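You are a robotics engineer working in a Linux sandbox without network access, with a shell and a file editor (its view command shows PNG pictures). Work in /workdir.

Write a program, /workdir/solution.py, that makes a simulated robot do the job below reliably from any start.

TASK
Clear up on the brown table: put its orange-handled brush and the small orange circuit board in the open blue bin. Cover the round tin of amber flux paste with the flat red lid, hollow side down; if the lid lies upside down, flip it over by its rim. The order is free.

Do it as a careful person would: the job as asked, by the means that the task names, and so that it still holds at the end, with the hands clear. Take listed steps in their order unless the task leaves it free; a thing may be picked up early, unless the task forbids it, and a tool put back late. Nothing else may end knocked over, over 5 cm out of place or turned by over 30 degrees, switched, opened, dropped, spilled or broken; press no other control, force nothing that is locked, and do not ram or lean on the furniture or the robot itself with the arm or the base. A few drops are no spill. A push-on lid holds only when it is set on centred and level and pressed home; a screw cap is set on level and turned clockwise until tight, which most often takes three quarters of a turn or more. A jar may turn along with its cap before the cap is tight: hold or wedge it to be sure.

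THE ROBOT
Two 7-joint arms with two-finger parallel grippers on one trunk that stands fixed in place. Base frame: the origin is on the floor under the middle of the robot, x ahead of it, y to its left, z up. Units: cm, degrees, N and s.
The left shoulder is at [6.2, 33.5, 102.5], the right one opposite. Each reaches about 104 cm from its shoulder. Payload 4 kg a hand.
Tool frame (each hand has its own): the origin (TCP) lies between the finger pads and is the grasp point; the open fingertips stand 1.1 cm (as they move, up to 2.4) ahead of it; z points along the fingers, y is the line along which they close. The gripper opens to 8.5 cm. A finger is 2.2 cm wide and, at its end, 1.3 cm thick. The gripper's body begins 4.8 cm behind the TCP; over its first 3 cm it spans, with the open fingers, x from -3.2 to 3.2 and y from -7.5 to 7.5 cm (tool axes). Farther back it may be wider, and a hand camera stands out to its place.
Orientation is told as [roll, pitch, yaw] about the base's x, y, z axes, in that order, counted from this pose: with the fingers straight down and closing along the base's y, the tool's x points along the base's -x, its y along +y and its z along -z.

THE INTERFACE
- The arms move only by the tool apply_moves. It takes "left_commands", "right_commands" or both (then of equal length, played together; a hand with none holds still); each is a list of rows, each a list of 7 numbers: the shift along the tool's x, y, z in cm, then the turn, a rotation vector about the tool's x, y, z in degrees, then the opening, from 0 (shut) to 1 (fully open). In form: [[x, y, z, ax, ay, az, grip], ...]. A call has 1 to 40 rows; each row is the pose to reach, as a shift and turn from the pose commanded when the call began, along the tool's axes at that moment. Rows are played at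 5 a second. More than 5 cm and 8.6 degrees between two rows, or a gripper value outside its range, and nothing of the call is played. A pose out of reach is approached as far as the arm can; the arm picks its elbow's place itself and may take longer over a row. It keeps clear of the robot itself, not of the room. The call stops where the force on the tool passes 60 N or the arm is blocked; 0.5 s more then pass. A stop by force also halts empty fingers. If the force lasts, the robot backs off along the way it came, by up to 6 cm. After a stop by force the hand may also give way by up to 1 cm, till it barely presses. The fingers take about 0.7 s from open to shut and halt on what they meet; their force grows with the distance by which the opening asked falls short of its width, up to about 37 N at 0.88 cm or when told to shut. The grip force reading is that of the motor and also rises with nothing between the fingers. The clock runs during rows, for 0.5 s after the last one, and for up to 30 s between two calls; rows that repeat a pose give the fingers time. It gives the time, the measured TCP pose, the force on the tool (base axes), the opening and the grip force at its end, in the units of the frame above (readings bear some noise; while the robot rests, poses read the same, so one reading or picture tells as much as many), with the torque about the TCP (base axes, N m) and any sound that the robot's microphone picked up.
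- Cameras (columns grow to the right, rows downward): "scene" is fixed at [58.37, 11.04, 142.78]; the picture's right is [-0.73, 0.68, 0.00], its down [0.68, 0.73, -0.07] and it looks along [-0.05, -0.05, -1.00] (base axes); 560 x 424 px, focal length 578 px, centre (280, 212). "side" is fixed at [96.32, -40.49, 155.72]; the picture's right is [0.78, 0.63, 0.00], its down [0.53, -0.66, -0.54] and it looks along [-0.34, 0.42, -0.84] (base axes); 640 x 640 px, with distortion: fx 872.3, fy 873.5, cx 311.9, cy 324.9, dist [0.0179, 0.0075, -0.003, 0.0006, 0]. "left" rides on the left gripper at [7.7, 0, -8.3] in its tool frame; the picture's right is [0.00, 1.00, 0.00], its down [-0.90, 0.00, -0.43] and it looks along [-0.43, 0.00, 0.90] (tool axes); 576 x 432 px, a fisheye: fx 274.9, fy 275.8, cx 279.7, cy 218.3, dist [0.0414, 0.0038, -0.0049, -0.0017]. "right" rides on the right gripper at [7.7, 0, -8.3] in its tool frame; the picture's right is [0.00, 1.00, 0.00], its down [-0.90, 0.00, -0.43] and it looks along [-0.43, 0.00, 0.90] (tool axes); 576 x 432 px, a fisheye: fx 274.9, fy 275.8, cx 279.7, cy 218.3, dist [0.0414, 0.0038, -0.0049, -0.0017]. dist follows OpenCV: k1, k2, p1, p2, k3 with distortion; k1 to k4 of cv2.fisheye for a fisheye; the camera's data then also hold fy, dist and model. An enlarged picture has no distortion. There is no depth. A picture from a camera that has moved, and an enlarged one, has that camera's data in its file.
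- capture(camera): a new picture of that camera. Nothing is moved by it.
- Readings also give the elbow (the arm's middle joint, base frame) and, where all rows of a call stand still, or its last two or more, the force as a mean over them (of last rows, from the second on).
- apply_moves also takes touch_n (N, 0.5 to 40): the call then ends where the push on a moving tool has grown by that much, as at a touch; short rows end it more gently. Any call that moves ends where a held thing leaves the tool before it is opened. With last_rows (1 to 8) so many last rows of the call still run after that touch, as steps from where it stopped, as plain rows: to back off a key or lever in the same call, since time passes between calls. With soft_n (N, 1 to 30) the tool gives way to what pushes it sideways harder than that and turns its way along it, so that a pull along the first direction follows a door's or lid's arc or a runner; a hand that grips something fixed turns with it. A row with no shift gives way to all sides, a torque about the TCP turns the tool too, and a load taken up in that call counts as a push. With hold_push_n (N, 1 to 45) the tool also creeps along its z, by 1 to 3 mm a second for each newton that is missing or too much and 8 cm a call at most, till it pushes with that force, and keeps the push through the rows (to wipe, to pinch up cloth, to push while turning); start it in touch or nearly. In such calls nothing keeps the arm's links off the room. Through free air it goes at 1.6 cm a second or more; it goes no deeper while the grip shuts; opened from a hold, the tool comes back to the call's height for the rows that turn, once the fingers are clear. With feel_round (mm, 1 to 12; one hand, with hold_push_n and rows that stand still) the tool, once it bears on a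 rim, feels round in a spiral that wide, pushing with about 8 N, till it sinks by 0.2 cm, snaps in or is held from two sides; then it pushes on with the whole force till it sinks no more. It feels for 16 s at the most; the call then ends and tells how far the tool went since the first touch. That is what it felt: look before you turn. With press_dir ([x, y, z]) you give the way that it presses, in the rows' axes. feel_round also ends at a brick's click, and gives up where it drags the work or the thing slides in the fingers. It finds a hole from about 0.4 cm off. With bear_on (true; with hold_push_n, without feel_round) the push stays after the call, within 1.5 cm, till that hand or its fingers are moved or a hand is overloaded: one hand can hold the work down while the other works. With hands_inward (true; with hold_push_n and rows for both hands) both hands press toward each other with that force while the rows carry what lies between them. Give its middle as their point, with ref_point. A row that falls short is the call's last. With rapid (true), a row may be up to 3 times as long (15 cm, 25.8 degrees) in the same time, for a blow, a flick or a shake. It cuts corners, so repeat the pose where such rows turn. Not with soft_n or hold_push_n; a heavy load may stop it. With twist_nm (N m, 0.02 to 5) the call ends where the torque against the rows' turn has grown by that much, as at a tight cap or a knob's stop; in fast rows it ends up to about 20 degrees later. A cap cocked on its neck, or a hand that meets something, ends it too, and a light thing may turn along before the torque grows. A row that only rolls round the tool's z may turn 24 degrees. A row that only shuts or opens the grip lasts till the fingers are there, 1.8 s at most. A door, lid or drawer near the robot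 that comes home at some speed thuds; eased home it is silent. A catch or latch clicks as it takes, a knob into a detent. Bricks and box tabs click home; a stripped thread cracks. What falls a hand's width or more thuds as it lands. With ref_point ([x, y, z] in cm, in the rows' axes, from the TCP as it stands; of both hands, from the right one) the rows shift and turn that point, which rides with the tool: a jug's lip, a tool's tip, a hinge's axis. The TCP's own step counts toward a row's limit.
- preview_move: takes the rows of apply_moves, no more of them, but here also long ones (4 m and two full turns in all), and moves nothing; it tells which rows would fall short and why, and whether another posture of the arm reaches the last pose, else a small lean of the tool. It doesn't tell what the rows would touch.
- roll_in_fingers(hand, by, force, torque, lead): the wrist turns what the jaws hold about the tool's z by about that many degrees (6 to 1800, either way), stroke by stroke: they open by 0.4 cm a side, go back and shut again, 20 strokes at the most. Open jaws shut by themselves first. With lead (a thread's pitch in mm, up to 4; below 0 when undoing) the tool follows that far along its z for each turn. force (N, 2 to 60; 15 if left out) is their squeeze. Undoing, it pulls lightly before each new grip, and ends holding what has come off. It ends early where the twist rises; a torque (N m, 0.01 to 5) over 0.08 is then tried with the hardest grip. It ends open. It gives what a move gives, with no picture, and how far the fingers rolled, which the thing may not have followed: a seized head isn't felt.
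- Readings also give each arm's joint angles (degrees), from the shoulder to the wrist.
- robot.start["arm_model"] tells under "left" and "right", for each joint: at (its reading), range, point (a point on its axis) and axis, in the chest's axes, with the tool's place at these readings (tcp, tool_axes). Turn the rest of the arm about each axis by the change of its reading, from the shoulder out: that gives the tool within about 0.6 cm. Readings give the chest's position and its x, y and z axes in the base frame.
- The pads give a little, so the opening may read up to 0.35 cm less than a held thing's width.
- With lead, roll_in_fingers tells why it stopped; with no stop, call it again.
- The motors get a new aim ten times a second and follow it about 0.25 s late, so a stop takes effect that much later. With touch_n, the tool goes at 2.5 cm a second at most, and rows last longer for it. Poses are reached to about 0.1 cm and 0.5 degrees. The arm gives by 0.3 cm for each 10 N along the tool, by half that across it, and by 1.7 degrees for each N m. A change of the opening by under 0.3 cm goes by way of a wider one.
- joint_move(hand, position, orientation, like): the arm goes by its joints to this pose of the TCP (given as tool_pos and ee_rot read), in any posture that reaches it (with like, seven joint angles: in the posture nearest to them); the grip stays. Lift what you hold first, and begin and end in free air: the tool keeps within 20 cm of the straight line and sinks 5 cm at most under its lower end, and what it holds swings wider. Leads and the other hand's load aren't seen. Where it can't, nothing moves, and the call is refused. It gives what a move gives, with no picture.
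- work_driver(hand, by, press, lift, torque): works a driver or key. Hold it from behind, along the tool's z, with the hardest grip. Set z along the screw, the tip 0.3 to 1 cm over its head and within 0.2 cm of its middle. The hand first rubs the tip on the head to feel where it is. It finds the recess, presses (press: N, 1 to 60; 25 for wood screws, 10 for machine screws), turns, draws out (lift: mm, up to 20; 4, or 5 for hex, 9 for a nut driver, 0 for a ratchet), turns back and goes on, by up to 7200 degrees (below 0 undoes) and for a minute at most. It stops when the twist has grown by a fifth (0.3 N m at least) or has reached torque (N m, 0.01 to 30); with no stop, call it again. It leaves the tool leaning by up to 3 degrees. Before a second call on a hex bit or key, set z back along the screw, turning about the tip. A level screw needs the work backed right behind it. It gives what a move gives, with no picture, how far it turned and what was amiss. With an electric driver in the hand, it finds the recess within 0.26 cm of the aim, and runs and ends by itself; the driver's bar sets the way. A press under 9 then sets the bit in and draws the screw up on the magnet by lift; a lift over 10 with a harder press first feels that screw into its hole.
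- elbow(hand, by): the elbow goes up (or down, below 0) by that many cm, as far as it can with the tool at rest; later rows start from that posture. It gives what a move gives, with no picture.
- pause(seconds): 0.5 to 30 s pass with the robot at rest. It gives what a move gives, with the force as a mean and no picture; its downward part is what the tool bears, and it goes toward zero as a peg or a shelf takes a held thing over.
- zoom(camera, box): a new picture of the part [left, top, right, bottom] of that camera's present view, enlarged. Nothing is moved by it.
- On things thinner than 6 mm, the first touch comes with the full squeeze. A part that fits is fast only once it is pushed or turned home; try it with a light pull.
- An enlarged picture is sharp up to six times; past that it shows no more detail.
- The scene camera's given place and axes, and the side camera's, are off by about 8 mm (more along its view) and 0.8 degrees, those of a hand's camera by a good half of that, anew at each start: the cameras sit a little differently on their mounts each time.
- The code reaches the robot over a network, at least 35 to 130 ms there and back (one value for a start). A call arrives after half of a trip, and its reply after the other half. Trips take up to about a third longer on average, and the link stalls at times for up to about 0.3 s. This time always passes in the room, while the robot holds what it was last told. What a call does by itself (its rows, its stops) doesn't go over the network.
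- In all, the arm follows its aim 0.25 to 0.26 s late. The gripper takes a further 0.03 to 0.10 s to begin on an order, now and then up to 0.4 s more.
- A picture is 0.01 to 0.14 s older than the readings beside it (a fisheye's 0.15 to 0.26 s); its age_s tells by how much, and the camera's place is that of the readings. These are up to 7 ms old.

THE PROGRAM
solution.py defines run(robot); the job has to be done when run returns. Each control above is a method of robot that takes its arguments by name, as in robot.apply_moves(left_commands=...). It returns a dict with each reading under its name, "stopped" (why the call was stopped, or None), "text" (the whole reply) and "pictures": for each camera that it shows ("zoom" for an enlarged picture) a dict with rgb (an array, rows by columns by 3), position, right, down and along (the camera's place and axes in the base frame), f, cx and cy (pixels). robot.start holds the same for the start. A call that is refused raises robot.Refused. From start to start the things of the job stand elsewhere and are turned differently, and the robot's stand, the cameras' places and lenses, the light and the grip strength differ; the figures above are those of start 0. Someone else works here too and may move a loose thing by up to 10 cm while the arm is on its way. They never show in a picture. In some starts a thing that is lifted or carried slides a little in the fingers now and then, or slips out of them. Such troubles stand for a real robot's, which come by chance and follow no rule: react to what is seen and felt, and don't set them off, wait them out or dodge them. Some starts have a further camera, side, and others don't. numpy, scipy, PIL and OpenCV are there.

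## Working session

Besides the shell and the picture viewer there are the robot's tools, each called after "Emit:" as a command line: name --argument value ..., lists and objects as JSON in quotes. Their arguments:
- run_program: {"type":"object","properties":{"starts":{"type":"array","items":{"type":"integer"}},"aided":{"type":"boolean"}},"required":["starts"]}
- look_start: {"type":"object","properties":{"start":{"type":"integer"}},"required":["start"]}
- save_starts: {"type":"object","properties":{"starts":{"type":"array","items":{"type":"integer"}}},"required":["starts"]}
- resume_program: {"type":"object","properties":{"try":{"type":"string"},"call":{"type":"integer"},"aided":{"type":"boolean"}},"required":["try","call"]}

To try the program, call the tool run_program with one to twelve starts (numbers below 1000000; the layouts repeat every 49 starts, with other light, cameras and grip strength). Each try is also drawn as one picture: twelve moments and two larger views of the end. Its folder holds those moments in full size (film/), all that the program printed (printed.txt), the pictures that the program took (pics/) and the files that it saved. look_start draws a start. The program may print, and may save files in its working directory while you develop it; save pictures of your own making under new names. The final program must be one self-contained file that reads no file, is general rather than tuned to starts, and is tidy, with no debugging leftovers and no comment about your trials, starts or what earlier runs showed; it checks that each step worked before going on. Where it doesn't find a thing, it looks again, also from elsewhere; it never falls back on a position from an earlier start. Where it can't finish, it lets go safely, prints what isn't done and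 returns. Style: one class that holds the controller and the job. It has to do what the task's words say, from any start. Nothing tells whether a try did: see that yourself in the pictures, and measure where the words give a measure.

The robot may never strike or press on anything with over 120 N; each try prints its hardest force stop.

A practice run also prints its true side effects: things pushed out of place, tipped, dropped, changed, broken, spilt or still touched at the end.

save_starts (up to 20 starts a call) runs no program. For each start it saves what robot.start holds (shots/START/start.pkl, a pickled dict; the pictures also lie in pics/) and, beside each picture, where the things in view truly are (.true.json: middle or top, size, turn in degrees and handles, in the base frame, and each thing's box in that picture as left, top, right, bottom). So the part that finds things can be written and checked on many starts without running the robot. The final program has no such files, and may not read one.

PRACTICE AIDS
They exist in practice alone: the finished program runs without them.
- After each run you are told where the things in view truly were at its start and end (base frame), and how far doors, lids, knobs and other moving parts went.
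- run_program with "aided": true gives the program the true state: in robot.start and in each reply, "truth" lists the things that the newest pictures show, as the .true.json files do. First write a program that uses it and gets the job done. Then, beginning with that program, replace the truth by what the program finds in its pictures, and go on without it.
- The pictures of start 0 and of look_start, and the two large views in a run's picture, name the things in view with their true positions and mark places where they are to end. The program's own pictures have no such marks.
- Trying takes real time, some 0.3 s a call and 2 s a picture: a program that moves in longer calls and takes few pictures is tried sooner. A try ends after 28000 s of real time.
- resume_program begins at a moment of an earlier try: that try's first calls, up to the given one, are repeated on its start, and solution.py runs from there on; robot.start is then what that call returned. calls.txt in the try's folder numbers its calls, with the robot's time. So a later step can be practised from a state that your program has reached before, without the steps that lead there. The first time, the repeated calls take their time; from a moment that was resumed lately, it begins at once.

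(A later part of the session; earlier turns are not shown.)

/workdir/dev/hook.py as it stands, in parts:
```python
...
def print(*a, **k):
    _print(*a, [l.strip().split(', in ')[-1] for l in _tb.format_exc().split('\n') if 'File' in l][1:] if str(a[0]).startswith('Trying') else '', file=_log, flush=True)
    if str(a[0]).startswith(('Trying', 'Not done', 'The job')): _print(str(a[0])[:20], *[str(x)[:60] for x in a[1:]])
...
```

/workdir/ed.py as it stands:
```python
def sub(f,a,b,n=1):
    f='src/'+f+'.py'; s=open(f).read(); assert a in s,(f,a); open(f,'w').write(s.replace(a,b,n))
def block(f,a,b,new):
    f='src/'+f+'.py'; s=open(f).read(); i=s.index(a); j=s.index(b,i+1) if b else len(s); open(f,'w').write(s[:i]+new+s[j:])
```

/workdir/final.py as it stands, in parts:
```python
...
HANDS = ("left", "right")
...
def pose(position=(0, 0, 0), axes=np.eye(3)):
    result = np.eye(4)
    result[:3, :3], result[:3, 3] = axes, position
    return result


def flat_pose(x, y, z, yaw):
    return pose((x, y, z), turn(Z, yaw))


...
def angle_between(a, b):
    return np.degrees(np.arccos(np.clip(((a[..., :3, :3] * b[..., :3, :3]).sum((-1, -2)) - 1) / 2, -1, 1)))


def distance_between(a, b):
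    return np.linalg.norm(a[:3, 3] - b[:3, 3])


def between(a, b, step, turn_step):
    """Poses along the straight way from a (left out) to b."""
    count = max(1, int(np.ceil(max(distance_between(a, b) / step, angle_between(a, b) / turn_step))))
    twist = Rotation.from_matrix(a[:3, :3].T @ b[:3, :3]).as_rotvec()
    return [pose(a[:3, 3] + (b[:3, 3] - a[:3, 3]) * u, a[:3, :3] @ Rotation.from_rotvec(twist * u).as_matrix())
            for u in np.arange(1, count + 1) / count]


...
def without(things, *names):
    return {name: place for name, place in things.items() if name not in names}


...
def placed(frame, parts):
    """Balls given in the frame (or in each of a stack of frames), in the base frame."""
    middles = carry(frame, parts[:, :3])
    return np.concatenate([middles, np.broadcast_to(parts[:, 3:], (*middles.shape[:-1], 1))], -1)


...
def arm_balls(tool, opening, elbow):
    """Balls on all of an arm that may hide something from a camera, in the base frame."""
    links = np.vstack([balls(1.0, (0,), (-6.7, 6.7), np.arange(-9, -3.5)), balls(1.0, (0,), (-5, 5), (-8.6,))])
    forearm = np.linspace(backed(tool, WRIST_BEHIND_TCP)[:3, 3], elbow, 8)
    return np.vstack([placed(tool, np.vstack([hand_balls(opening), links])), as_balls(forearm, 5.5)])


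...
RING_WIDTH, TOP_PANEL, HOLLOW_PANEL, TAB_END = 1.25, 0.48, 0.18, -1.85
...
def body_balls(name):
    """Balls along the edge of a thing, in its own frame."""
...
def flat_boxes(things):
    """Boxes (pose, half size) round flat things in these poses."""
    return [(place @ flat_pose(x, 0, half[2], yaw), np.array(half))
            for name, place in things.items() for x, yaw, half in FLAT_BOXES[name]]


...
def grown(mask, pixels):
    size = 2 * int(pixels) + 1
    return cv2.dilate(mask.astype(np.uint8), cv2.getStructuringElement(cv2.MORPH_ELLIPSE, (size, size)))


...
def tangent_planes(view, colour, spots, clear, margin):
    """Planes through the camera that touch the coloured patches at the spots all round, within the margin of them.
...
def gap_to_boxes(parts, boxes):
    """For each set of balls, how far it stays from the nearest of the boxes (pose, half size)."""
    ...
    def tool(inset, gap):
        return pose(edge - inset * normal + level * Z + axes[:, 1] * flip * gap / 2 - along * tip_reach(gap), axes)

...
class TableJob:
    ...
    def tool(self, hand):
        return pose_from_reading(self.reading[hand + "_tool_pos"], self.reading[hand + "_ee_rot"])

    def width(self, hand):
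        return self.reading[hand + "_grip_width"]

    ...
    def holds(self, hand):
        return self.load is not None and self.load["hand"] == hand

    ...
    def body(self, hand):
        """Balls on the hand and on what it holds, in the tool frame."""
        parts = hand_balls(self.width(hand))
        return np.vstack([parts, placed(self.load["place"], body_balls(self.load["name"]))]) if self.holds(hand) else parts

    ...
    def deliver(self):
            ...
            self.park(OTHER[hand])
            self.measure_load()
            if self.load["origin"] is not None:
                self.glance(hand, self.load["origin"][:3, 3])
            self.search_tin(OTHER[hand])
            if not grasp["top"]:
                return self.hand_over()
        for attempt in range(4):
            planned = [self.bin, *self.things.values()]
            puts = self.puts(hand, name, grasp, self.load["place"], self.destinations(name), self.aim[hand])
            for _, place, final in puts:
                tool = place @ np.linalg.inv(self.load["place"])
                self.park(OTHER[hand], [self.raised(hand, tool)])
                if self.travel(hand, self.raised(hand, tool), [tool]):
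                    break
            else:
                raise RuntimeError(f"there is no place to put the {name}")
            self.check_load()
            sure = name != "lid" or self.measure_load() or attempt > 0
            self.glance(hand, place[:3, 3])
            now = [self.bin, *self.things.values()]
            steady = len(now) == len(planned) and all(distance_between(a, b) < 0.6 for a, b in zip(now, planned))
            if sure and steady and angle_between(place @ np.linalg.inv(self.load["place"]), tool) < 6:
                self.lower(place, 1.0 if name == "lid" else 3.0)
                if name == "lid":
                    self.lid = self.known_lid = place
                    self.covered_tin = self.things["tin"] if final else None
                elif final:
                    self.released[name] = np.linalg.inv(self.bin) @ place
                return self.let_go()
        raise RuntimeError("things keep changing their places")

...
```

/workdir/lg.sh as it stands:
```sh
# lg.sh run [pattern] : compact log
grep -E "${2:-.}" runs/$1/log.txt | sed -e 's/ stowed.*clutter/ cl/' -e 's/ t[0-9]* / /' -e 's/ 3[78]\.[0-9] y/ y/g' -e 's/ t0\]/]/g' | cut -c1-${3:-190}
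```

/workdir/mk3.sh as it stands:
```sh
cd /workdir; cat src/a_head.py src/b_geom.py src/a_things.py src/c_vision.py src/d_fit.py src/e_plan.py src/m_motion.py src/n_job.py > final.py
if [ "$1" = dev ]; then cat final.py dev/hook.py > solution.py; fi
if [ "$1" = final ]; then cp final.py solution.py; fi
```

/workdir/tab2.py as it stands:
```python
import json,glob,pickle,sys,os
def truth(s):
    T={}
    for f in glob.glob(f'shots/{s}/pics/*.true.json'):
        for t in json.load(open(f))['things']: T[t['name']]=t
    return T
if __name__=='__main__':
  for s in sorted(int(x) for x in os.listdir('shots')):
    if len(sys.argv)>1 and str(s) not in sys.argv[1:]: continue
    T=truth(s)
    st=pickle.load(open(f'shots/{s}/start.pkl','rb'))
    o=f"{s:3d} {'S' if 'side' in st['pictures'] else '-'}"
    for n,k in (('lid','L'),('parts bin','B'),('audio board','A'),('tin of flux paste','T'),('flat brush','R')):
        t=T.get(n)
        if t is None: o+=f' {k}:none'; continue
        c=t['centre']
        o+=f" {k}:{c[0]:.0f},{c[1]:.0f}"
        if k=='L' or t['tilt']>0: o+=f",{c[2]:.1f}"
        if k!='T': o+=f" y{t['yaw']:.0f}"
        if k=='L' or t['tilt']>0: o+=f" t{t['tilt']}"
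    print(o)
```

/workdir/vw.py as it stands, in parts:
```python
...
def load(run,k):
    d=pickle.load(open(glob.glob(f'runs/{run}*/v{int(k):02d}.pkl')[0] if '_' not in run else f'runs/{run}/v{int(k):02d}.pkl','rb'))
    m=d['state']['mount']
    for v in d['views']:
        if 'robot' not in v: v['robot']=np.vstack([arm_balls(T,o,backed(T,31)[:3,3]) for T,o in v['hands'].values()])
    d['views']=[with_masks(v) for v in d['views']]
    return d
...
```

```bash
cd /workdir && sh lg.sh 034_start14 '.' 220 | tail -75
```

```text
#138 fetch board ['14.5 l T', '15.2 l T', '16.3 l T'] 
#147 glance v20 bi li bo 
#150 close v21 board False score 0.55 d 0.41 orange 0.40 (e-0.15,-0.10) (e0.25,0.00) 
#150 pinch left tool [59.7 -14.0 39.6 y5 t153] in thing [-0.81  0.    2.1 ] [ 0.45  0.   -0.89]  
#152   feel True short [-0.56  0.08  0.97] 
#154   felt [ 0.07  0.01 -0.14] w 6.28 
#158 DROP board [64.1 1.8 52.9 y5] 
Trying again: the board has left the fingers ['deliver', 'lose_load']
#185 survey v26 bi lid[68.0 -3.7 40.4 y-19 t20](e0.06,-0.16,-0.17 t21) brush[63.8 6.6 y-28](e0.15,-0.20) board[63.9 2.3 41.7 y-175 t6](e-0.57,-0.35) cl 233 
#185 fetch board ['20.4 l T', '20.7 l T', '51.7 r T'] 
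#194 glance v27 bi li br board[63.9 2.3 41.7 y-175 t6](e-0.57,-0.35) 
#197 close v28 board False score 0.45 d 3.67 orange 0.22 (e-0.57,-0.35) (e-0.77,-0.35) 
#197 pinch left tool [63.3 2.1 43.6 y3 t155] in thing [0.81 0.   2.1 ] [-0.45  0.   -0.89]  
#199   feel False short [-0.29 -0.1   0.03] 
Trying again: the fingers shut on 5.87 cm, not on 6.30 cm ['begin_next', 'fetch', 'fetch', 'pinch', 'pinch']
#227 survey v33 bi lid[67.7 -4.5 39.6 y161 t1](e0.06,-0.19,-0.16 t0) brush[59.2 9.2 y153](e-4.35,2.30) board[64.4 2.3 41.0 y1 t12](e-0.02,-0.52) cl 193 
#227 fetch board ['27.7 l T', '55.6 r T', '56.3 l T'] 
#236 glance v34 bi li brush[63.9 6.8 y-28](e0.25,-0.10) board[64.4 2.3 41.0 y1 t12](e-0.02,-0.52) 
#239 close v35 board False score 0.44 d 3.08 orange 0.39 (e-0.02,-0.52) (e-0.42,-1.02) 
#239 pinch left tool [60.5 2.6 42.9 y9 t143] in thing [-4.03  0.    2.1 ] [ 0.57  0.   -0.82]  
#241   feel False short [ 0.15  0.08 -0.07] 
#243   felt [ 0.7  -0.2  -0.99] w 6.16 
#250 glance v36 bi li brush[63.1 5.4 y-25](e-0.15,-0.60) 
#255 glance v37 bi li brush[63.8 6.8 y-29](e0.45,0.80) 
#260 glance v38 bi li brush[63.4 5.8 y-30](e0.05,-0.20) 
#265 glance v39 bi li brush[63.8 6.7 y-29](e0.45,0.70) 
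Trying again: things keep changing their places ['deliver', 'deliver']
#270 glance v40 bi li brush[63.1 5.4 y-25](e-0.15,-0.60) 
#275 glance v41 bi li brush[63.8 6.7 y-29](e0.45,0.70) 
#280 glance v42 bi li brush[63.1 5.4 y-25](e-0.15,-0.60) 
#285 glance v43 bi li brush[63.9 6.7 y-29](e0.55,0.70) 
Trying again: things keep changing their places ['deliver', 'deliver']
#290 glance v44 bi li brush[63.1 5.4 y-25](e-0.15,-0.60) 
#295 glance v45 bi li brush[63.9 6.7 y-29](e0.55,0.70) 
#300 glance v46 bi li brush[63.1 5.4 y-25](e-0.15,-0.60) 
#305 glance v47 bi li brush[63.8 6.7 y-29](e0.45,0.70) 
Trying again: things keep changing their places ['deliver', 'deliver']
#307 lower board [43.2 6.5 y60] tool [41.2 3.1 40.1 y60 t145] 
Trying again: the board has left the fingers ['give_up_load', 'lower', 'lower', 'feel_toward', 'feel_toward', 'move', 'play', 'play', 'lose_load']
#321 survey v49 bi li brush[63.4 5.8 y-28](e0.05,-0.20) board[42.8 6.2 y59](e0.15,0.10) cl 118 
#321 fetch board ['8.9 l T', '9.1 l T', '9.9 l T'] 
#327 glance v50 bi li br bo 
#330 close v51 board True score 0.65 d 6.36 orange -1.00 (e-6.35,1.50) (e-0.15,0.10) 
Trying again: the board has been moved ['begin_next', 'fetch', 'fetch']
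#340 survey v53 bi li br board[49.0 4.8 y56](e0.05,0.10) cl 120 
#340 fetch board ['10.1 l T', '10.2 l T', '10.4 l T'] 
#346 glance v54 bi li br bo 
#349 close v55 board False score 0.91 d 0.00 orange 0.63 (e-0.05,-0.10) (e-0.05,-0.10) 
#349 pinch left tool [48.3 3.6 39.5 y-124 t168] in thing [-1.13  0.    1.98] [-0.21  0.   -0.98]  
#351   feel True short [-0.17  0.15  1.06] 
#353   felt [-0.03 -0.04 -0.23] w 6.26 
#360 glance v56 bi li br 
#360 lower board [60.6 18.0 y124] tool [61.4 17.1 40.7 y-56 t168] 
#363   feel True short [0.04 0.01 0.29] 
#375 survey v58 bi li br cl 126 
#375 drag brush ['15.7 r [62.8 4.8 41.9 y150 t150] to [-4.5  1.5]', '16.9 l [62.3 5.2 41.9 y-101 t150] to [-4.5  1.5]'] 
#382   feel True short [ 0.06 -0.01  1.07] 
#383   dragged False [ 0.75  0.63 -0.03] [2.2, -1.4, 11.8] 
#393 survey v60 bi li brush[58.9 7.9 y-27](e0.15,-0.20) cl 124 
#393 drag brush ['11.5 l [57.9 7.3 41.9 y161 t150] to [-9.   1.5]', '11.5 r [58.6 7.3 41.8 y-166 t162] to [-9.   1.5]'] 
#398   feel True short [-0.03 -0.1   1.11] 
#399   dragged False [ 1.39  0.   -0.07] [4.1, 1.0, 14.3] 
#409 survey v62 bi li brush[50.4 9.8 y-27](e0.05,-0.00) cl 121 
#409 fetch brush ['6.4 l T', '6.5 l T', '6.7 l T'] 
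#417 glance v63 bi li br 
#420 close v64 brush False score 0.88 d 0.10 orange 0.97 (e0.15,-0.00) (e0.05,-0.00) 
#420 pinch left tool [45.2 12.6 40.3 y-28 t180] in thing [-6.    0.    2.39] [ 0.  0. -1.]  
#422   feel True short [ 0.08 -0.12  1.16] 
#424   felt [ 0.    0.   -0.12] w 1.94 
#431 glance v65 bi li 
#431 lower brush [62.9 15.7 39.7 y-26 t10] tool [58.0 18.1 43.2 y-26 t170] 
#434   feel False short [ 0.05 -0.08  0.07] 
#447 survey v67 bi li cl 120 
The job is done. 
#449 end 
```

```bash
cd /workdir && sh lg.sh 034_start42 '.' 220 | tail -48; sh lg.sh 034_start3 'survey|DROP|fetch' 220
```

```text
#166   feel True short [0.11 0.11 0.13] 
#168   felt [ 0.52  0.2  -1.09] w 3.39 
#175 glance v27 bi li bo 
#175 lower brush [63.4 16.4 39.7 y23 t10] tool [65.4 17.2 42.8 y22 t143] 
#178   feel True short [-0.09 -0.11 -0.03] 
#191 survey v29 bi lid[70.5 -3.7 39.6 y-11 t2](e-0.01,0.04,0.04 t2) bo cl 99 
#191 fetch lid ['45.5 r T', '47.2 l T', '47.7 r T'] 
#203 glance v30 bi li bo 
#204 pinch right tool [65.6 -7.7 42.3 y-11 t167] in thing [-4.2  -4.81  2.64] [ 0.    0.24 -0.97]  
#206   feel True short [-0.06  0.03  0.26] 
#208   felt [ 0.    0.04 -0.16] w 1.28 
   #210 stop: stopped in row 9 (right hand): the held thing left the tool; the commanded pose is now the 
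#210   short 5.8 cm 0.4 deg [ 20.6  85.6   8.6  52.2 148.5 -41.6 171.8] [] 
Trying again: the lid has left the fingers ['begin_next', 'fetch', 'fetch', 'lift_out', 'must_move', 'must_move', 'move', 'play', 'play', 'lose_load']
#221 survey v32 bi lid[71.1 -3.6 39.6 y-10 t3](e-0.04,0.03,0.03 t2) bo cl 103 
#221 fetch board ['11.3 l T', '11.4 l T', '12.0 l T'] 
#229 glance v33 bi li bo 
#232 close v34 board False score 0.81 d 0.00 orange 0.62 (e0.05,0.15) (e0.05,0.15) 
#232 pinch left tool [58.9 -7.4 39.5 y-4 t168] in thing [-2.63  0.    1.98] [-0.21  0.   -0.98]  
#234   feel True short [-0.34 -0.04  1.07] 
#236   felt [ 0.03 -0.   -0.16] w 6.29 
#243 glance v35 bi li 
#243 lower board [66.5 15.8 39.2 y98 t10] tool [66.9 13.5 41.8 y-82 t158] 
#246   feel True short [0.08 0.02 0.25] 
#258 survey v37 bi li cl 108 
#258 fetch lid ['43.7 r T', '44.4 r T', '44.4 r T'] 
#266 glance v38 bi li 
#267 pinch right tool [62.6 -2.1 42.2 y-100 t161] in thing [8.76 0.   2.41] [-0.36  0.   -0.93]  
#269   feel True short [-0.3   0.11  0.28] 
#271   felt [ 0.02 -0.   -0.05] w 1.39 
   #273 stop: stopped in row 11 (right hand): the held thing left the tool; the commanded pose is now th 
#273   short 3.3 cm 0.4 deg [ 53.9  83.4  36.9  71.6 129.9 -25.9  74.6] [] 
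Trying again: the lid has left the fingers ['begin_next', 'fetch', 'fetch', 'lift_out', 'must_move', 'must_move', 'move', 'play', 'play', 'lose_load']
#282 survey v40 bi lid[69.9 -3.3 39.7 y174 t3](e0.03,0.03,0.05 t2) cl 109 
#282 fetch lid ['43.0 r T', '43.1 r T', '44.0 r T'] 
#290 glance v41 bi li 
#291 pinch right tool [65.4 -7.6 42.4 y174 t167] in thing [4.2  4.81 2.64] [ 0.   -0.24 -0.97]  
#293   feel True short [-0.11 -0.16  0.16] 
#295   felt [-0.    0.05 -0.22] w 1.28 
#300 load v42 True moved 0.39 cm 5.2 deg [69.9 -3.2 55.5 y173 t4] (e0.19,0.06,0.01 t4) w 1.24 
#303 glance v43 bi ti 
#308 load v44 True moved 0.13 cm 4.1 deg [72.0 -3.0 54.9 y115 t4] (e0.21,-0.03,-0.06 t3) w 1.24 
#311 glance v45 bi ti 
#311 lower lid [72.0 -3.1 39.9 y114] tool [66.0 -1.1 42.8 y114 t175] 
#314   feel True short [-0.07 -0.01  0.24] 
#326 survey v47 bi lid[72.2 -3.0 39.9 y-67 t2](e-0.02,0.03,0.05 t0) cl 105 
The job is done. 
#328 end 
#21 survey v3 bin[67.3 21.5 y81](e0.16,0.13) lid[63.5 18.6 46.3 y-98 t56](e-0.03,0.09,-0.17 t55) board[59.1 -7.4 y172](e0.05,0.20) brush[54.2 2.9 y15](e0.15,0.20) tin[69.7 -2.5 y0](e0.15,0.10) cl 97 
#21 fetch lid ['8.3 l T', '11.6 l T', '17.2 l T'] 
#66 survey v10 bi lid[69.6 -2.1 39.9 y119 t4](e-0.01,0.14,0.11 t0) bo br cl 109 
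#66 fetch brush ['3.8 l T', '3.9 l T', '4.1 l T'] 
#84 DROP brush [65.4 -0.9 53.1 y17] 
#111 survey v17 bi lid[68.8 -2.5 39.9 y118 t4](e0.00,0.14,0.11 t0) bo brush[63.7 -1.4 41.1 y20 t3](e0.39,0.29) cl 93 
#111 fetch brush ['4.4 l T', '4.6 l T', '4.8 l T'] 
#148 survey v22 bi li bo cl 99 
#166 survey v24 bi li board[51.9 -4.3 y171](e0.05,0.30) cl 91 
#166 fetch board ['12.2 l T', '12.7 l T', '13.2 l T'] 
#183 DROP board [63.3 -0.9 53.0 y171] 
#207 survey v31 bi li board[59.2 -1.4 40.0 y-16 t14](e0.15,0.42) cl 171 
#207 fetch board ['11.7 l T', '13.1 l T', '13.7 l T'] 
#247 survey v36 bi li cl 102 
```

```bash
cd /workdir && cat > e5.py <<'EOF'
from ed import *
sub('n_job','''            planned = [self.bin, *self.things.values()]
''','''            bin_place, tin = self.bin, self.things.get("tin")
''')
sub('n_job','''            now = [self.bin, *self.things.values()]
            steady = len(now) == len(planned) and all(distance_between(a, b) < 0.6 for a, b in zip(now, planned))
            if sure and steady and angle_between(place @ np.linalg.inv(self.load["place"]), tool) < 6:
''','''            lowered, others = place @ np.linalg.inv(self.load["place"]), without(self.things, "tin")
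            steady = same_place(bin_place, self.bin) and (name != "lid" or same_place(tin, self.things.get("tin")))
            free = gap_to_boxes(placed(lowered, self.body(hand)), flat_boxes(others)) > -0.1
            if sure and steady and free and angle_between(lowered, tool) < 6:
''')
sub('b_geom','''def between(a, b, step, turn_step):''','''def same_place(a, b):
    """Whether two sightings (None: not seen) agree."""
    return a is b or (a is not None and b is not None and distance_between(a, b) < 0.6)


def between(a, b, step, turn_step):''')
EOF
python3 e5.py && sh mk3.sh x && awk 'length>120{print FILENAME": "FNR": "length}' final.py; python3 -m pyflakes final.py 2>&1 | head; python3 -m pycodestyle --max-line-length=120 final.py 2>&1 | head
```

```text
final.py: 501: 121
final.py: 839: 125
final.py: 874: 123
final.py: 893: 122
final.py: 996: 121
final.py: 1015: 122
final.py: 1242: 121
python3.13: No module named pyflakes
python3.13: No module named pycodestyle
```

```bash
cd /workdir && for n in 501 839 874 893 996 1015 1242; do sed -n "${n}p" final.py; done; python3 - <<'EOF'
import ast,re
src=open('/workdir/final.py').read(); t=ast.parse(src)
names=set()
for n in ast.walk(t):
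    if isinstance(n,(ast.FunctionDef,ast.ClassDef)): names.add(n.name)
for n in t.body:
    if isinstance(n,ast.Assign):
        for x in ast.walk(n):
            if isinstance(x,ast.Name) and isinstance(x.ctx,ast.Store): names.add(x.id)
for n in sorted(names):
    c=len(re.findall(r'\b'+n+r'\b',src))
    if c<2: print('unused',n)
# unused locals
for f in ast.walk(t):
    if isinstance(f,ast.FunctionDef):
        st={x.id for x in ast.walk(f) if isinstance(x,ast.Name) and isinstance(x.ctx,ast.Store)}|{a.arg for a in f.args.args}
        ld={x.id for x in ast.walk(f) if isinstance(x,ast.Name) and isinstance(x.ctx,ast.Load)}
        u=st-ld-{'_'}
        if u: print(f.name,u)
print([ (i+1) for i in range(len(src.split('\n'))-3) if all(not l.strip() for l in src.split('\n')[i:i+3])])
EOF
grep -n -B2 "^# -----\|^    # -----" final.py | cut -c1-100
```

```text
    return np.vstack([tangent_planes(view, "blue", spots, view["clear"] & ~grown(view["red"], 4), 22) for view in views])
        self.released = {}                  # what has left a hand and is unseen or astray, with the pose expected in the bin
        return np.vstack([parts, placed(self.load["place"], body_balls(self.load["name"]))]) if self.holds(hand) else parts
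            arrived = not self.reading["stopped"] and distance_between(goal, now) < 0.7 and angle_between(goal, now) < 2.5
        arms = np.vstack([arm_balls(self.tool(hand), self.width(hand), self.reading[hand + "_elbow"]) for hand in HANDS])
        """Look at the workplace from several sides with both hands, to learn how their cameras sit and find the table."""
        places = np.array([self.things["tin"] @ flat_pose(0, 0, -TAB_END, yaw) @ pose((x, y, 0)) for yaw, x, y in spots])
unused __init__
unused run
[36, 37]
38-
39-
40:# ---------------------------------------------------------------- geometry
--
138-
139-
140:# ---------------------------------------------------------------- arm kinematics
--
226-    off_trunk = np.hypot(wrist[..., 0], np.maximum(np.abs(wrist[..., 1]) - 15, 0)) - 25
227-    return np.min([72.6 - length, length - 34, (120 - droop) / 2, (110 - kink) / 2, off_trunk], 
228:# ---------------------------------------------------------------- shapes
--
340-
341-
342:# ---------------------------------------------------------------- cameras
--
385-
386-
387:# ---------------------------------------------------------------- finding things in pictures
--
589-
590-
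591:# ---------------------------------------------------------------- maps of the table top
--
733-
734-
735:# ---------------------------------------------------------------- grasps and clearances
--
817-
818-
819:# ---------------------------------------------------------------- the controller and the job
--
845-        self.troubles = 0
846-
847:    # ------------------------------------------------------------ readings and moves
--
989-        raise RuntimeError(f"the {hand} hand cannot get out of the way")
990-
991:    # ------------------------------------------------------------ looking
--
1162-        self.park(hand)
1163-
1164:    # ------------------------------------------------------------ planning
--
1380-        return sorted(plans, key=lambda plan: plan[0])[:6]
1381-
1382:    # ------------------------------------------------------------ taking and putting
--
1600-        raise RuntimeError(f"there is no place to lay the {name} down")
1601-
1602:    # ------------------------------------------------------------ the job
```

```bash
cd /workdir && cat > e6.py <<'EOF'
from ed import *
sub('d_fit','''    return np.vstack([tangent_planes(view, "blue", spots, view["clear"] & ~grown(view["red"], 4), 22) for view in views])''',
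'''    return np.vstack([tangent_planes(view, "blue", spots, view["clear"] & ~grown(view["red"], 4), 22)
                      for view in views])''')
sub('m_motion','# what has left a hand and is unseen or astray, with the pose expected in the bin','# what left a hand and is unseen or astray, with its expected pose in the bin')
sub('m_motion','''        return np.vstack([parts, placed(self.load["place"], body_balls(self.load["name"]))]) if self.holds(hand) else parts''',
'''        if self.holds(hand):
            return np.vstack([parts, placed(self.load["place"], body_balls(self.load["name"]))])
        return parts''')
sub('m_motion','''            arrived = not self.reading["stopped"] and distance_between(goal, now) < 0.7 and angle_between(goal, now) < 2.5
''','''            near = distance_between(goal, now) < 0.7 and angle_between(goal, now) < 2.5
            arrived = near and not self.reading["stopped"]
''')
sub('m_motion','''        arms = np.vstack([arm_balls(self.tool(hand), self.width(hand), self.reading[hand + "_elbow"]) for hand in HANDS])''',
'''        arms = np.vstack([arm_balls(self.tool(hand), self.width(hand), self.reading[hand + "_elbow"])
                          for hand in HANDS])''')
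sub('m_motion','Look at the workplace from several sides with both hands, to learn how their cameras sit and find the table.','Look from several sides with both hands, to learn how their cameras sit and to find the table.')
sub('n_job','''        places = np.array([self.things["tin"] @ flat_pose(0, 0, -TAB_END, yaw) @ pose((x, y, 0)) for yaw, x, y in spots])''',
'''        places = self.things["tin"] @ [flat_pose(0, 0, -TAB_END, yaw) @ pose((x, y, 0)) for yaw, x, y in spots]''')
import glob
order="a_head b_geom a_things c_vision d_fit e_plan m_motion n_job".split()
for i,f in enumerate(order):
    p='src/'+f+'.py'; s=open(p).read().strip('\n')
    open(p,'w').write(s+('\n' if f=='n_job' else '\n\n' if f=='m_motion' else '\n\n\n'))
EOF
python3 e6.py && sh mk3.sh dev && awk 'length>120{print FILENAME": "FNR": "length}' final.py; grep -n -B3 "^# -----\|^    # -----" final.py | cut -c1-60 | grep -c "^[0-9]*-$"; python3 t7.py 3 14 2>&1 | tail -5
```

```text
final.py: 840: 121
21
3 lid 8.8 l T1.5 put3.9 | brush 3.2 l T1.5 put1.8 | board 10.3 l T2.1 put7.2 9s
14 lid 7.6 l H2.9 | ho16.4 g3.1 put3.2 | brush 3.7 l T1.4 put2.0 | board 15.2 l T1.9 put9.0 7s
```

Emit:
run_program --starts '[283,248,255,266,245,276,254,256,246,291,278,250]' --aided true

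```text
start 283: the program ran to its end; ended at 296 s after 182 calls; force stops 0; side effects: none; picture: runs/035_start283/film.png
truly, at the start (base frame, cm): flat brush middle [54.1, -2.3, 38.5], turned 16.0 degrees; parts bin middle [58.5, 14.1, 44.2], turned -76.0 degrees; audio board middle [60.1, -7.5, 38.7], turned -89.0 degrees; lid middle [64.6, 12.7, 46.4], turned -90.0 degrees; tin of flux paste middle [77.8, 8.2, 38.8], turned 80.0 degrees; piece of sleeving middle [49.7, -10.4, 38.3]; fan rotor middle [61.3, -43.0, 39.4], turned to -0.0 degrees (shut 0.0, open 360.0); brass lug middle [54.5, -6.2, 38.1], turned -89.0 degrees
truly, at the end (base frame, cm): flat brush middle [57.8, 13.9, 38.9], turned 13.0 degrees; parts bin middle [58.5, 14.0, 44.2], turned -76.0 degrees; audio board middle [57.0, 13.7, 40.1], turned -47.0 degrees; lid middle [77.6, 7.6, 39.8], turned -84.0 degrees; tin of flux paste middle [77.8, 8.2, 38.8], turned 80.0 degrees; piece of sleeving middle [49.7, -10.4, 38.3]; brass lug middle [54.2, -6.2, 38.1], turned -89.0 degrees; screw middle [47.2, -2.4, 38.3], turned -170.0 degrees
truly, parts that move: fan rotor turns from 0 (shut) to 360 (open) degrees: -0 at the start, -0 to -0 on the way, -0 at the end; fan head turns from 0 (shut) to 25 (open) degrees: -0 at the start, -0 to -0 on the way, -0 at the end
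The job is done.

start 248: the program ran to its end; ended at 361 s after 194 calls; force stops 0; side effects: screw tipped; picture: runs/035_start248/film.png
truly, at the start (base frame, cm): flat brush middle [54.1, 2.7, 38.5], turned 16.0 degrees; parts bin middle [67.1, 21.4, 44.2], turned 81.0 degrees; audio board middle [59.1, -7.6, 38.7], turned -99.0 degrees; lid middle [63.5, 18.5, 46.5], turned -99.0 degrees; tin of flux paste middle [69.5, -2.6, 38.8], turned 84.0 degrees; piece of sleeving middle [49.7, -5.4, 38.3]; fan rotor middle [61.3, -38.0, 39.4], turned to -0.0 degrees (shut 0.0, open 360.0); brass lug middle [54.5, -1.2, 38.1], turned -89.0 degrees
truly, at the end (base frame, cm): flat brush middle [67.2, 22.2, 38.9], turned 7.0 degrees; parts bin middle [67.1, 21.4, 44.2], turned 81.0 degrees; audio board middle [70.1, 20.8, 40.2], turned -68.0 degrees; lid middle [69.5, -2.2, 39.8], turned 120.0 degrees; tin of flux paste middle [69.5, -2.6, 38.8], turned 84.0 degrees; piece of sleeving middle [49.7, -5.4, 38.3]; fan rotor middle [61.3, -38.0, 39.4], turned to -0.0 degrees (shut 0.0, open 360.0); brass lug middle [54.5, -1.2, 38.1], turned -89.0 degrees
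truly, parts that move: fan rotor turns from 0 (shut) to 360 (open) degrees: -0 at the start, -0 to -0 on the way, -0 at the end; fan head turns from 0 (shut) to 25 (open) degrees: -0 at the start, -0 to -0 on the way, -0 at the end; small pliers handle turns from 0 (shut) to 30 (open) degrees: 0 at the start, 0 to 0 on the way, 0 at the end
Trying again: the brush has left the fingers
Trying again: the board has left the fingers
The job is done.

start 255: the program ran to its end; ended at 312 s after 174 calls; force stops 0; side effects: none; picture: runs/035_start255/film.png
truly, at the start (base frame, cm): flat brush middle [54.1, -2.3, 38.5], turned 16.0 degrees; parts bin middle [71.6, 16.0, 44.2], turned 173.0 degrees; audio board middle [59.7, -12.3, 38.7], turned -108.0 degrees; lid middle [54.7, 8.7, 39.1], turned -90.0 degrees; tin of flux paste middle [75.7, -13.9, 38.8], turned -117.0 degrees; fan rotor middle [61.3, -43.0, 39.4], turned to -0.0 degrees (shut 0.0, open 360.0)
truly, at the end (base frame, cm): flat brush middle [71.9, 16.0, 39.3], turned 85.0 degrees; parts bin middle [71.6, 16.0, 44.2], turned 173.0 degrees; audio board middle [72.0, 18.8, 39.1], turned -96.0 degrees; lid middle [75.6, -13.7, 39.6], turned 64.0 degrees; tin of flux paste middle [75.7, -13.9, 38.8], turned -117.0 degrees; piece of sleeving middle [49.7, -10.4, 38.3]; brass lug middle [54.5, -6.2, 38.1], turned -89.0 degrees; screw middle [47.2, -2.4, 38.3], turned -170.0 degrees
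truly, parts that move: fan rotor turns from 0 (shut) to 360 (open) degrees: -0 at the start, -0 to -0 on the way, -0 at the end; fan head turns from 0 (shut) to 25 (open) degrees: -0 at the start, -0 to -0 on the way, -0 at the end; small pliers handle turns from 0 (shut) to 30 (open) degrees: 0 at the start, 0 to 0 on the way, 0 at the end
The job is done.

start 266: the program ran to its end; ended at 242 s after 144 calls; force stops 0; side effects: none; picture: runs/035_start266/film.png
truly, at the start (base frame, cm): flat brush middle [49.1, -2.3, 38.5], turned 16.0 degrees; parts bin middle [58.3, 16.5, 44.2], turned -107.0 degrees; audio board middle [59.5, -13.5, 38.7], turned 101.0 degrees; lid middle [59.1, 12.9, 46.6], turned -87.0 degrees; tin of flux paste middle [69.9, -9.5, 38.8], turned -85.0 degrees; piece of sleeving middle [44.7, -10.4, 38.3]; brass lug middle [49.5, -6.2, 38.1], turned -89.0 degrees; fan rotor middle [56.3, -43.0, 39.4], turned to -0.0 degrees (shut 0.0, open 360.0); screw middle [42.2, -2.4, 38.3], turned -170.0 degrees; fan head middle [63.5, -45.5, 37.3], turned to -0.0 degrees (shut 0.0, open 25.0)
truly, at the end (base frame, cm): flat brush middle [58.3, 17.4, 38.9], turned -1.0 degrees; parts bin middle [58.3, 16.4, 44.2], turned -107.0 degrees; audio board middle [55.3, 17.3, 40.1], turned 103.0 degrees; lid middle [70.0, -8.8, 39.8], turned 127.0 degrees; tin of flux paste middle [69.9, -9.5, 38.8], turned -85.0 degrees; piece of sleeving middle [44.7, -10.4, 38.3]; brass lug middle [49.5, -6.2, 38.1], turned -89.0 degrees; fan rotor middle [56.3, -43.0, 39.4], turned to -0.0 degrees (shut 0.0, open 360.0); screw middle [42.2, -2.4, 38.3], turned -170.0 degrees
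truly, parts that move: fan rotor turns from 0 (shut) to 360 (open) degrees: -0 at the start, -0 to -0 on the way, -0 at the end; fan head turns from 0 (shut) to 25 (open) degrees: -0 at the start, -0 to -0 on the way, -0 at the end; small pliers handle turns from 0 (shut) to 30 (open) degrees: 0 at the start, 0 to 0 on the way, 0 at the end
The job is done.

start 245: the program ran to its end; ended at 320 s after 182 calls; force stops 0; side effects: none; picture: runs/035_start245/film.png
truly, at the start (base frame, cm): flat brush middle [49.1, 2.7, 38.5], turned 16.0 degrees; parts bin middle [66.4, 21.8, 44.2], turned -102.0 degrees; audio board middle [69.9, 6.4, 38.7], turned 82.0 degrees; lid middle [67.4, 21.6, 39.2], turned 12.0 degrees; tin of flux paste middle [68.7, -7.9, 38.8], turned 70.0 degrees; piece of sleeving middle [44.7, -5.4, 38.3]; fan rotor middle [56.3, -38.0, 39.4], turned to -0.0 degrees (shut 0.0, open 360.0); brass lug middle [49.5, -1.2, 38.1], turned -89.0 degrees
truly, at the end (base frame, cm): flat brush middle [66.1, 22.7, 38.9], turned 3.0 degrees; parts bin middle [66.4, 21.8, 44.2], turned -102.0 degrees; audio board middle [63.4, 21.8, 40.1], turned -11.0 degrees; lid middle [68.9, -8.0, 39.6], turned -121.0 degrees; tin of flux paste middle [68.7, -7.9, 38.8], turned 70.0 degrees; fan rotor middle [56.3, -38.0, 39.4], turned to -0.0 degrees (shut 0.0, open 360.0); piece of sleeving middle [44.7, -5.4, 38.3]; brass lug middle [49.5, -1.2, 38.1], turned -89.0 degrees
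truly, parts that move: fan rotor turns from 0 (shut) to 360 (open) degrees: -0 at the start, -0 to -0 on the way, -0 at the end; fan head turns from 0 (shut) to 25 (open) degrees: -0 at the start, -0 to -0 on the way, -0 at the end; small pliers handle turns from 0 (shut) to 30 (open) degrees: 0 at the start, 0 to 0 on the way, 0 at the end
The job is done.

start 276: the program ran to its end; ended at 405 s after 278 calls; force stops 0; side effects: none; picture: runs/035_start276/film.png
truly, at the start (base frame, cm): flat brush middle [54.1, -2.3, 38.5], turned 16.0 degrees; parts bin middle [70.0, 17.9, 44.2], turned 87.0 degrees; audio board middle [60.1, -7.5, 38.7], turned -89.0 degrees; lid middle [67.7, 18.0, 39.2], turned 149.0 degrees; tin of flux paste middle [73.5, -4.1, 38.8], turned 93.0 degrees; piece of sleeving middle [49.7, -10.4, 38.3]; brass lug middle [54.5, -6.2, 38.1], turned -89.0 degrees; screw middle [47.2, -2.4, 38.3], turned -170.0 degrees
truly, at the end (base frame, cm): flat brush middle [54.1, -2.3, 38.5], turned 16.0 degrees; parts bin middle [70.0, 17.8, 44.2], turned 87.0 degrees; audio board middle [60.1, -7.5, 38.7], turned -89.0 degrees; lid middle [69.2, 17.5, 39.2], turned 161.0 degrees; tin of flux paste middle [73.5, -4.1, 38.8], turned 93.0 degrees; piece of sleeving middle [49.7, -10.4, 38.3]; brass lug middle [54.5, -6.2, 38.1], turned -89.0 degrees; screw middle [47.2, -2.4, 38.3], turned -170.0 degrees
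truly, parts that move: fan rotor turns from 0 (shut) to 360 (open) degrees: -0 at the start, -0 to -0 on the way, -0 at the end; small pliers handle turns from 0 (shut) to 30 (open) degrees: 0 at the start, 0 to 0 on the way, 0 at the end
Trying again: the lid is not where it was
Trying again: the lid has left the fingers
Trying again: no hand gets to the lid
Trying again: no hand gets to the lid
Trying again: no hand gets to the lid
Trying again: the lid has left the fingers
Trying again: no hand gets to the lid
Trying again: no hand gets to the lid
Trying again: no hand gets to the lid
Trying again: no hand gets to the lid
Trying again: no hand gets to the lid
Trying again: no hand gets to the lid
Trying again: no hand gets to the lid
Trying again: no hand gets to the lid
Trying again: no hand gets to the lid
Trying again: no hand gets to the lid
Trying again: no hand gets to the lid
Trying again: no hand gets to the lid
Trying again: no hand gets to the lid
Trying again: no hand gets to the lid
Trying again: no hand gets to the lid
Trying again: no hand gets to the lid
Trying again: no hand gets to the lid
Trying again: no hand gets to the lid
Not done: the board

start 254: the program ran to its end; ended at 346 s after 218 calls; force stops 0; side effects: none; picture: runs/035_start254/film.png
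truly, at the start (base frame, cm): flat brush middle [49.1, -2.3, 38.5], turned 16.0 degrees; parts bin middle [64.7, 16.7, 44.2], turned -99.0 degrees; audio board middle [39.5, 11.6, 38.7], turned 147.0 degrees; lid middle [58.4, 13.5, 46.7], turned -99.0 degrees; tin of flux paste middle [70.1, -4.7, 38.8], turned -111.0 degrees; piece of sleeving middle [44.7, -10.4, 38.3]; brass lug middle [49.5, -6.2, 38.1], turned -89.0 degrees; fan rotor middle [56.3, -43.0, 39.4], turned to -0.0 degrees (shut 0.0, open 360.0)
truly, at the end (base frame, cm): flat brush middle [63.1, 17.4, 38.9], turned -9.0 degrees; parts bin middle [64.7, 16.9, 44.2], turned -100.0 degrees; audio board middle [63.7, 18.0, 39.2], turned -12.0 degrees; lid middle [70.7, -5.1, 39.8], turned -110.0 degrees; tin of flux paste middle [70.1, -4.7, 38.8], turned -111.0 degrees; piece of sleeving middle [44.7, -10.4, 38.3]; brass lug middle [49.5, -6.2, 38.1], turned -89.0 degrees; fan rotor middle [56.3, -43.0, 39.4], turned to -0.0 degrees (shut 0.0, open 360.0); screw middle [42.2, -2.4, 38.3], turned -170.0 degrees
truly, parts that move: fan rotor turns from 0 (shut) to 360 (open) degrees: -0 at the start, -0 to -0 on the way, -0 at the end; small pliers handle turns from 0 (shut) to 30 (open) degrees: 0 at the start, 0 to 0 on the way, 0 at the end; fan head turns from 0 (shut) to 25 (open) degrees: -0 at the start, -0 to -0 on the way, -0 at the end
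Trying again: the lid has left the fingers
Trying again: the board has left the fingers
Trying again: the brush has left the fingers
The job is done.

start 256: the program ran to its end; ended at 352 s after 202 calls; force stops 0; side effects: none; picture: runs/035_start256/film.png
truly, at the start (base frame, cm): flat brush middle [49.1, -2.3, 38.5], turned 16.0 degrees; parts bin middle [54.4, 15.8, 44.2], turned -69.0 degrees; audio board middle [55.1, -7.5, 38.7], turned -89.0 degrees; lid middle [59.8, 13.4, 47.0], turned -90.0 degrees; tin of flux paste middle [71.3, -12.4, 38.8], turned 90.0 degrees; piece of sleeving middle [44.7, -10.4, 38.3]
truly, at the end (base frame, cm): flat brush middle [54.4, 15.9, 38.9], turned 36.0 degrees; parts bin middle [54.4, 15.8, 44.2], turned -69.0 degrees; audio board middle [55.5, 16.3, 40.1], turned -112.0 degrees; lid middle [71.4, -12.3, 39.6], turned -84.0 degrees; tin of flux paste middle [71.3, -12.4, 38.8], turned 90.0 degrees; piece of sleeving middle [44.7, -10.4, 38.3]; brass lug middle [49.2, -6.3, 38.1], turned -89.0 degrees; fan rotor middle [56.3, -43.0, 39.4], turned to -0.0 degrees (shut 0.0, open 360.0); screw middle [42.2, -2.3, 38.3], turned -170.0 degrees
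truly, parts that move: fan rotor turns from 0 (shut) to 360 (open) degrees: -0 at the start, -0 to -0 on the way, -0 at the end; small pliers handle turns from 0 (shut) to 30 (open) degrees: 0 at the start, 0 to 0 on the way, 0 at the end; fan head turns from 0 (shut) to 25 (open) degrees: -0 at the start, -0 to -0 on the way, -0 at the end
Trying again: the lid has left the fingers
The job is done.

start 246: the program ran to its end; ended at 264 s after 149 calls; force stops 0; side effects: none; picture: runs/035_start246/film.png
truly, at the start (base frame, cm): flat brush middle [49.1, -2.3, 38.5], turned 16.0 degrees; parts bin middle [66.8, 10.4, 44.2], turned -176.0 degrees; audio board middle [44.6, 13.1, 38.7], turned 5.0 degrees; lid middle [59.3, 12.5, 52.3], turned -90.0 degrees; tin of flux paste middle [55.3, -11.4, 38.8], turned 7.0 degrees; piece of sleeving middle [44.7, -10.4, 38.3]; brass lug middle [49.5, -6.2, 38.1], turned -89.0 degrees; fan rotor middle [56.3, -43.0, 39.4], turned to -0.0 degrees (shut 0.0, open 360.0)
truly, at the end (base frame, cm): flat brush middle [66.7, 11.7, 39.2], turned 93.0 degrees; parts bin middle [66.8, 10.4, 44.2], turned -176.0 degrees; audio board middle [67.7, 10.5, 39.1], turned 94.0 degrees; lid middle [55.3, -11.5, 39.8], turned 18.0 degrees; tin of flux paste middle [55.3, -11.4, 38.8], turned 7.0 degrees; piece of sleeving middle [44.7, -10.4, 38.3]; brass lug middle [49.5, -6.2, 38.1], turned -89.0 degrees; fan rotor middle [56.3, -43.0, 39.4], turned to -0.0 degrees (shut 0.0, open 360.0)
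truly, parts that move: fan rotor turns from 0 (shut) to 360 (open) degrees: -0 at the start, -0 to -0 on the way, -0 at the end; fan head turns from 0 (shut) to 25 (open) degrees: -0 at the start, -0 to -0 on the way, -0 at the end; small pliers handle turns from 0 (shut) to 30 (open) degrees: 0 at the start, 0 to 0 on the way, 0 at the end
The job is done.

start 291: the program ran to its end; ended at 235 s after 143 calls; force stops 0; side effects: none; picture: runs/035_start291/film.png
truly, at the start (base frame, cm): flat brush middle [49.1, -2.3, 38.5], turned 16.0 degrees; parts bin middle [63.2, 15.5, 44.2], turned -70.0 degrees; audio board middle [55.8, -13.1, 38.7], turned -74.0 degrees; lid middle [59.3, 12.4, 51.7], turned -90.0 degrees; tin of flux paste middle [73.7, -8.1, 38.8], turned -63.0 degrees; piece of sleeving middle [44.7, -10.4, 38.3]
truly, at the end (base frame, cm): flat brush middle [62.7, 15.2, 38.9], turned 19.0 degrees; parts bin middle [63.2, 15.5, 44.2], turned -70.0 degrees; audio board middle [61.6, 14.7, 40.1], turned -28.0 degrees; lid middle [73.7, -7.5, 39.8], turned -91.0 degrees; tin of flux paste middle [73.7, -8.1, 38.8], turned -63.0 degrees; piece of sleeving middle [44.7, -10.4, 38.3]; brass lug middle [49.5, -6.2, 38.1], turned -89.0 degrees; fan rotor middle [56.3, -43.0, 39.4], turned to -0.0 degrees (shut 0.0, open 360.0); screw middle [42.2, -2.4, 38.3], turned -170.0 degrees
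truly, parts that move: fan rotor turns from 0 (shut) to 360 (open) degrees: -0 at the start, -0 to -0 on the way, -0 at the end; fan head turns from 0 (shut) to 25 (open) degrees: -0 at the start, -0 to -0 on the way, -0 at the end
The job is done.

start 278: the program ran to its end; ended at 284 s after 164 calls; force stops 0; side effects: none; picture: runs/035_start278/film.png
truly, at the start (base frame, cm): flat brush middle [49.1, -2.3, 38.5], turned 16.0 degrees; parts bin middle [68.5, 12.5, 44.2], turned 0.0 degrees; audio board middle [49.5, 15.2, 38.7], turned -133.0 degrees; lid middle [51.4, 12.3, 39.5], turned -91.0 degrees; tin of flux paste middle [69.1, -6.6, 38.8], turned -132.0 degrees; piece of sleeving middle [44.7, -10.4, 38.3]; brass lug middle [49.5, -6.2, 38.1], turned -89.0 degrees; screw middle [42.2, -2.4, 38.3], turned -170.0 degrees; fan rotor middle [56.3, -43.0, 39.4], turned to -0.0 degrees (shut 0.0, open 360.0)
truly, at the end (base frame, cm): flat brush middle [68.6, 12.5, 38.9], turned 104.0 degrees; parts bin middle [68.5, 12.5, 44.2], turned 0.0 degrees; audio board middle [69.6, 15.3, 40.2], turned -90.0 degrees; lid middle [69.3, -6.8, 39.6], turned 167.0 degrees; tin of flux paste middle [69.1, -6.6, 38.8], turned -132.0 degrees; piece of sleeving middle [44.7, -10.4, 38.3]; brass lug middle [49.5, -6.2, 38.1], turned -89.0 degrees; fan rotor middle [56.3, -43.0, 39.4], turned to -0.0 degrees (shut 0.0, open 360.0)
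truly, parts that move: fan rotor turns from 0 (shut) to 360 (open) degrees: -0 at the start, -0 to -0 on the way, -0 at the end; fan head turns from 0 (shut) to 25 (open) degrees: -0 at the start, -0 to -0 on the way, -0 at the end
The job is done.

start 250: the program ran to its end; ended at 298 s after 161 calls; force stops 0; side effects: none; picture: runs/035_start250/film.png
truly, at the start (base frame, cm): flat brush middle [54.1, 2.7, 38.5], turned 16.0 degrees; parts bin middle [73.5, 17.5, 44.2], turned 0.0 degrees; audio board middle [55.6, 21.3, 38.7], turned -18.0 degrees; lid middle [56.1, 17.5, 39.5], turned -89.0 degrees; tin of flux paste middle [77.9, -4.6, 38.8], turned -13.0 degrees; piece of sleeving middle [49.7, -5.4, 38.3]; brass lug middle [54.5, -1.2, 38.1], turned -89.0 degrees; fan rotor middle [61.3, -38.0, 39.4], turned to -0.0 degrees (shut 0.0, open 360.0)
truly, at the end (base frame, cm): flat brush middle [74.5, 17.7, 38.9], turned -89.0 degrees; parts bin middle [73.5, 17.5, 44.2], turned 0.0 degrees; audio board middle [73.4, 16.3, 40.1], turned 45.0 degrees; lid middle [77.9, -4.6, 39.6], turned 114.0 degrees; tin of flux paste middle [77.9, -4.6, 38.8], turned -13.0 degrees; piece of sleeving middle [49.7, -5.4, 38.3]; fan rotor middle [61.3, -38.0, 39.4], turned to -0.0 degrees (shut 0.0, open 360.0); brass lug middle [54.5, -1.2, 38.1], turned -89.0 degrees
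truly, parts that move: fan rotor turns from 0 (shut) to 360 (open) degrees: -0 at the start, -0 to -0 on the way, -0 at the end; fan head turns from 0 (shut) to 25 (open) degrees: -0 at the start, -0 to -0 on the way, -0 at the end
The job is done.
```

```bash
cd /workdir && sh lg.sh 035_start276 '.' 260 | head -50
```

```text
#21 survey v3 bin[70.0 17.9 y87](e0.01,0.01) lid[67.6 18.1 y149 t178](e-0.05,0.14,-0.37 t180) board[59.9 -7.4 y1](e-0.20,0.10) brush[54.1 -2.3 y17](e0.00,0.00) tin[73.5 -4.1 y0](e0.00,0.00) cl 90 
#21 fetch lid ['9.3 l H', '9.8 l H', '11.0 l H'] 
#29 glance v4 bi li bo br ti 
Trying again: the lid is not where it was ['begin_next', 'fetch', 'fetch']
#39 survey v6 bi li bo br ti cl 93 
#39 fetch lid ['9.0 l H', '9.6 l H', '11.2 l H'] 
#45 glance v7 bi li bo br ti 
#46 pinch left tool [72.9 20.0 41.6 y-30 t165] in thing [ 3.66 -4.47 -2.53] [ 0.22 -0.12  0.97]  
#48   feel True short [-0.18 -0.01  0.67] 
#50   felt [-0.07 -0.    0.26] w 0.37 
   #52 stop: stopped in row 11 (left hand): the held thing left the tool; the commanded pose is now the 
#52   short 3.2 cm 0.2 deg [  30.6   88.6   43.5   59.6  113.2  -37.8 -128.5] [] 
Trying again: the lid has left the fingers ['begin_next', 'fetch', 'fetch', 'lift_out', 'must_move', 'must_move', 'move', 'play', 'play', 'lose_load']
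#63 survey v9 bi lid[69.5 18.0 39.0 y-20 t179](e-0.07,0.05,-0.19 t180) bo br ti cl 94 
#63 fetch lid [] 
Trying again: no hand gets to the lid ['begin_next', 'fetch', 'fetch']
#72 survey v11 bi li bo br ti cl 92 
#72 fetch lid [] 
Trying again: no hand gets to the lid ['begin_next', 'fetch', 'fetch']
#81 survey v13 bi li bo br ti cl 96 
#81 fetch lid [] 
Trying again: no hand gets to the lid ['begin_next', 'fetch', 'fetch']
#90 survey v15 bi li bo br ti cl 94 
#90 fetch lid ['11.9 l H', '18.1 l H'] 
#96 glance v16 bi li bo br ti 
#97 pinch left tool [64.3 15.6 41.8 y-20 t165] in thing [-4.2   4.18 -2.44] [0.   0.24 0.97]  
#99   feel True short [0.1  0.03 0.51] 
#101   felt [0.01 0.02 0.09] w 0.44 
   #103 stop: stopped in row 8 (left hand): the held thing left the tool; the commanded pose is now the  
#103   short 6.1 cm 0.3 deg [  21.3   89.7   30.7   52.8  122.1  -56.9 -139.3] [] 
Trying again: the lid has left the fingers ['begin_next', 'fetch', 'fetch', 'lift_out', 'must_move', 'must_move', 'move', 'play', 'play', 'lose_load']
#114 survey v18 bi lid[69.2 17.5 y-19 t178](e-0.05,0.02,-0.35 t180) bo br ti cl 95 
#114 fetch lid [] 
Trying again: no hand gets to the lid ['begin_next', 'fetch', 'fetch']
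#123 survey v20 bi li bo br ti cl 95 
#123 fetch lid [] 
Trying again: no hand gets to the lid ['begin_next', 'fetch', 'fetch']
#132 survey v22 bi li bo br ti cl 95 
#132 fetch lid [] 
Trying again: no hand gets to the lid ['begin_next', 'fetch', 'fetch']
#141 survey v24 bi li bo br ti cl 93 
#141 fetch lid [] 
Trying again: no hand gets to the lid ['begin_next', 'fetch', 'fetch']
#150 survey v26 bi li bo br ti cl 95 
#150 fetch lid [] 
Trying again: no hand gets to the lid ['begin_next', 'fetch', 'fetch']
#159 survey v28 bi li bo br ti cl 94 
#159 fetch lid [] 
Trying again: no hand gets to the lid ['begin_next', 'fetch', 'fetch']
#168 survey v30 bi li bo br ti cl 93 
```

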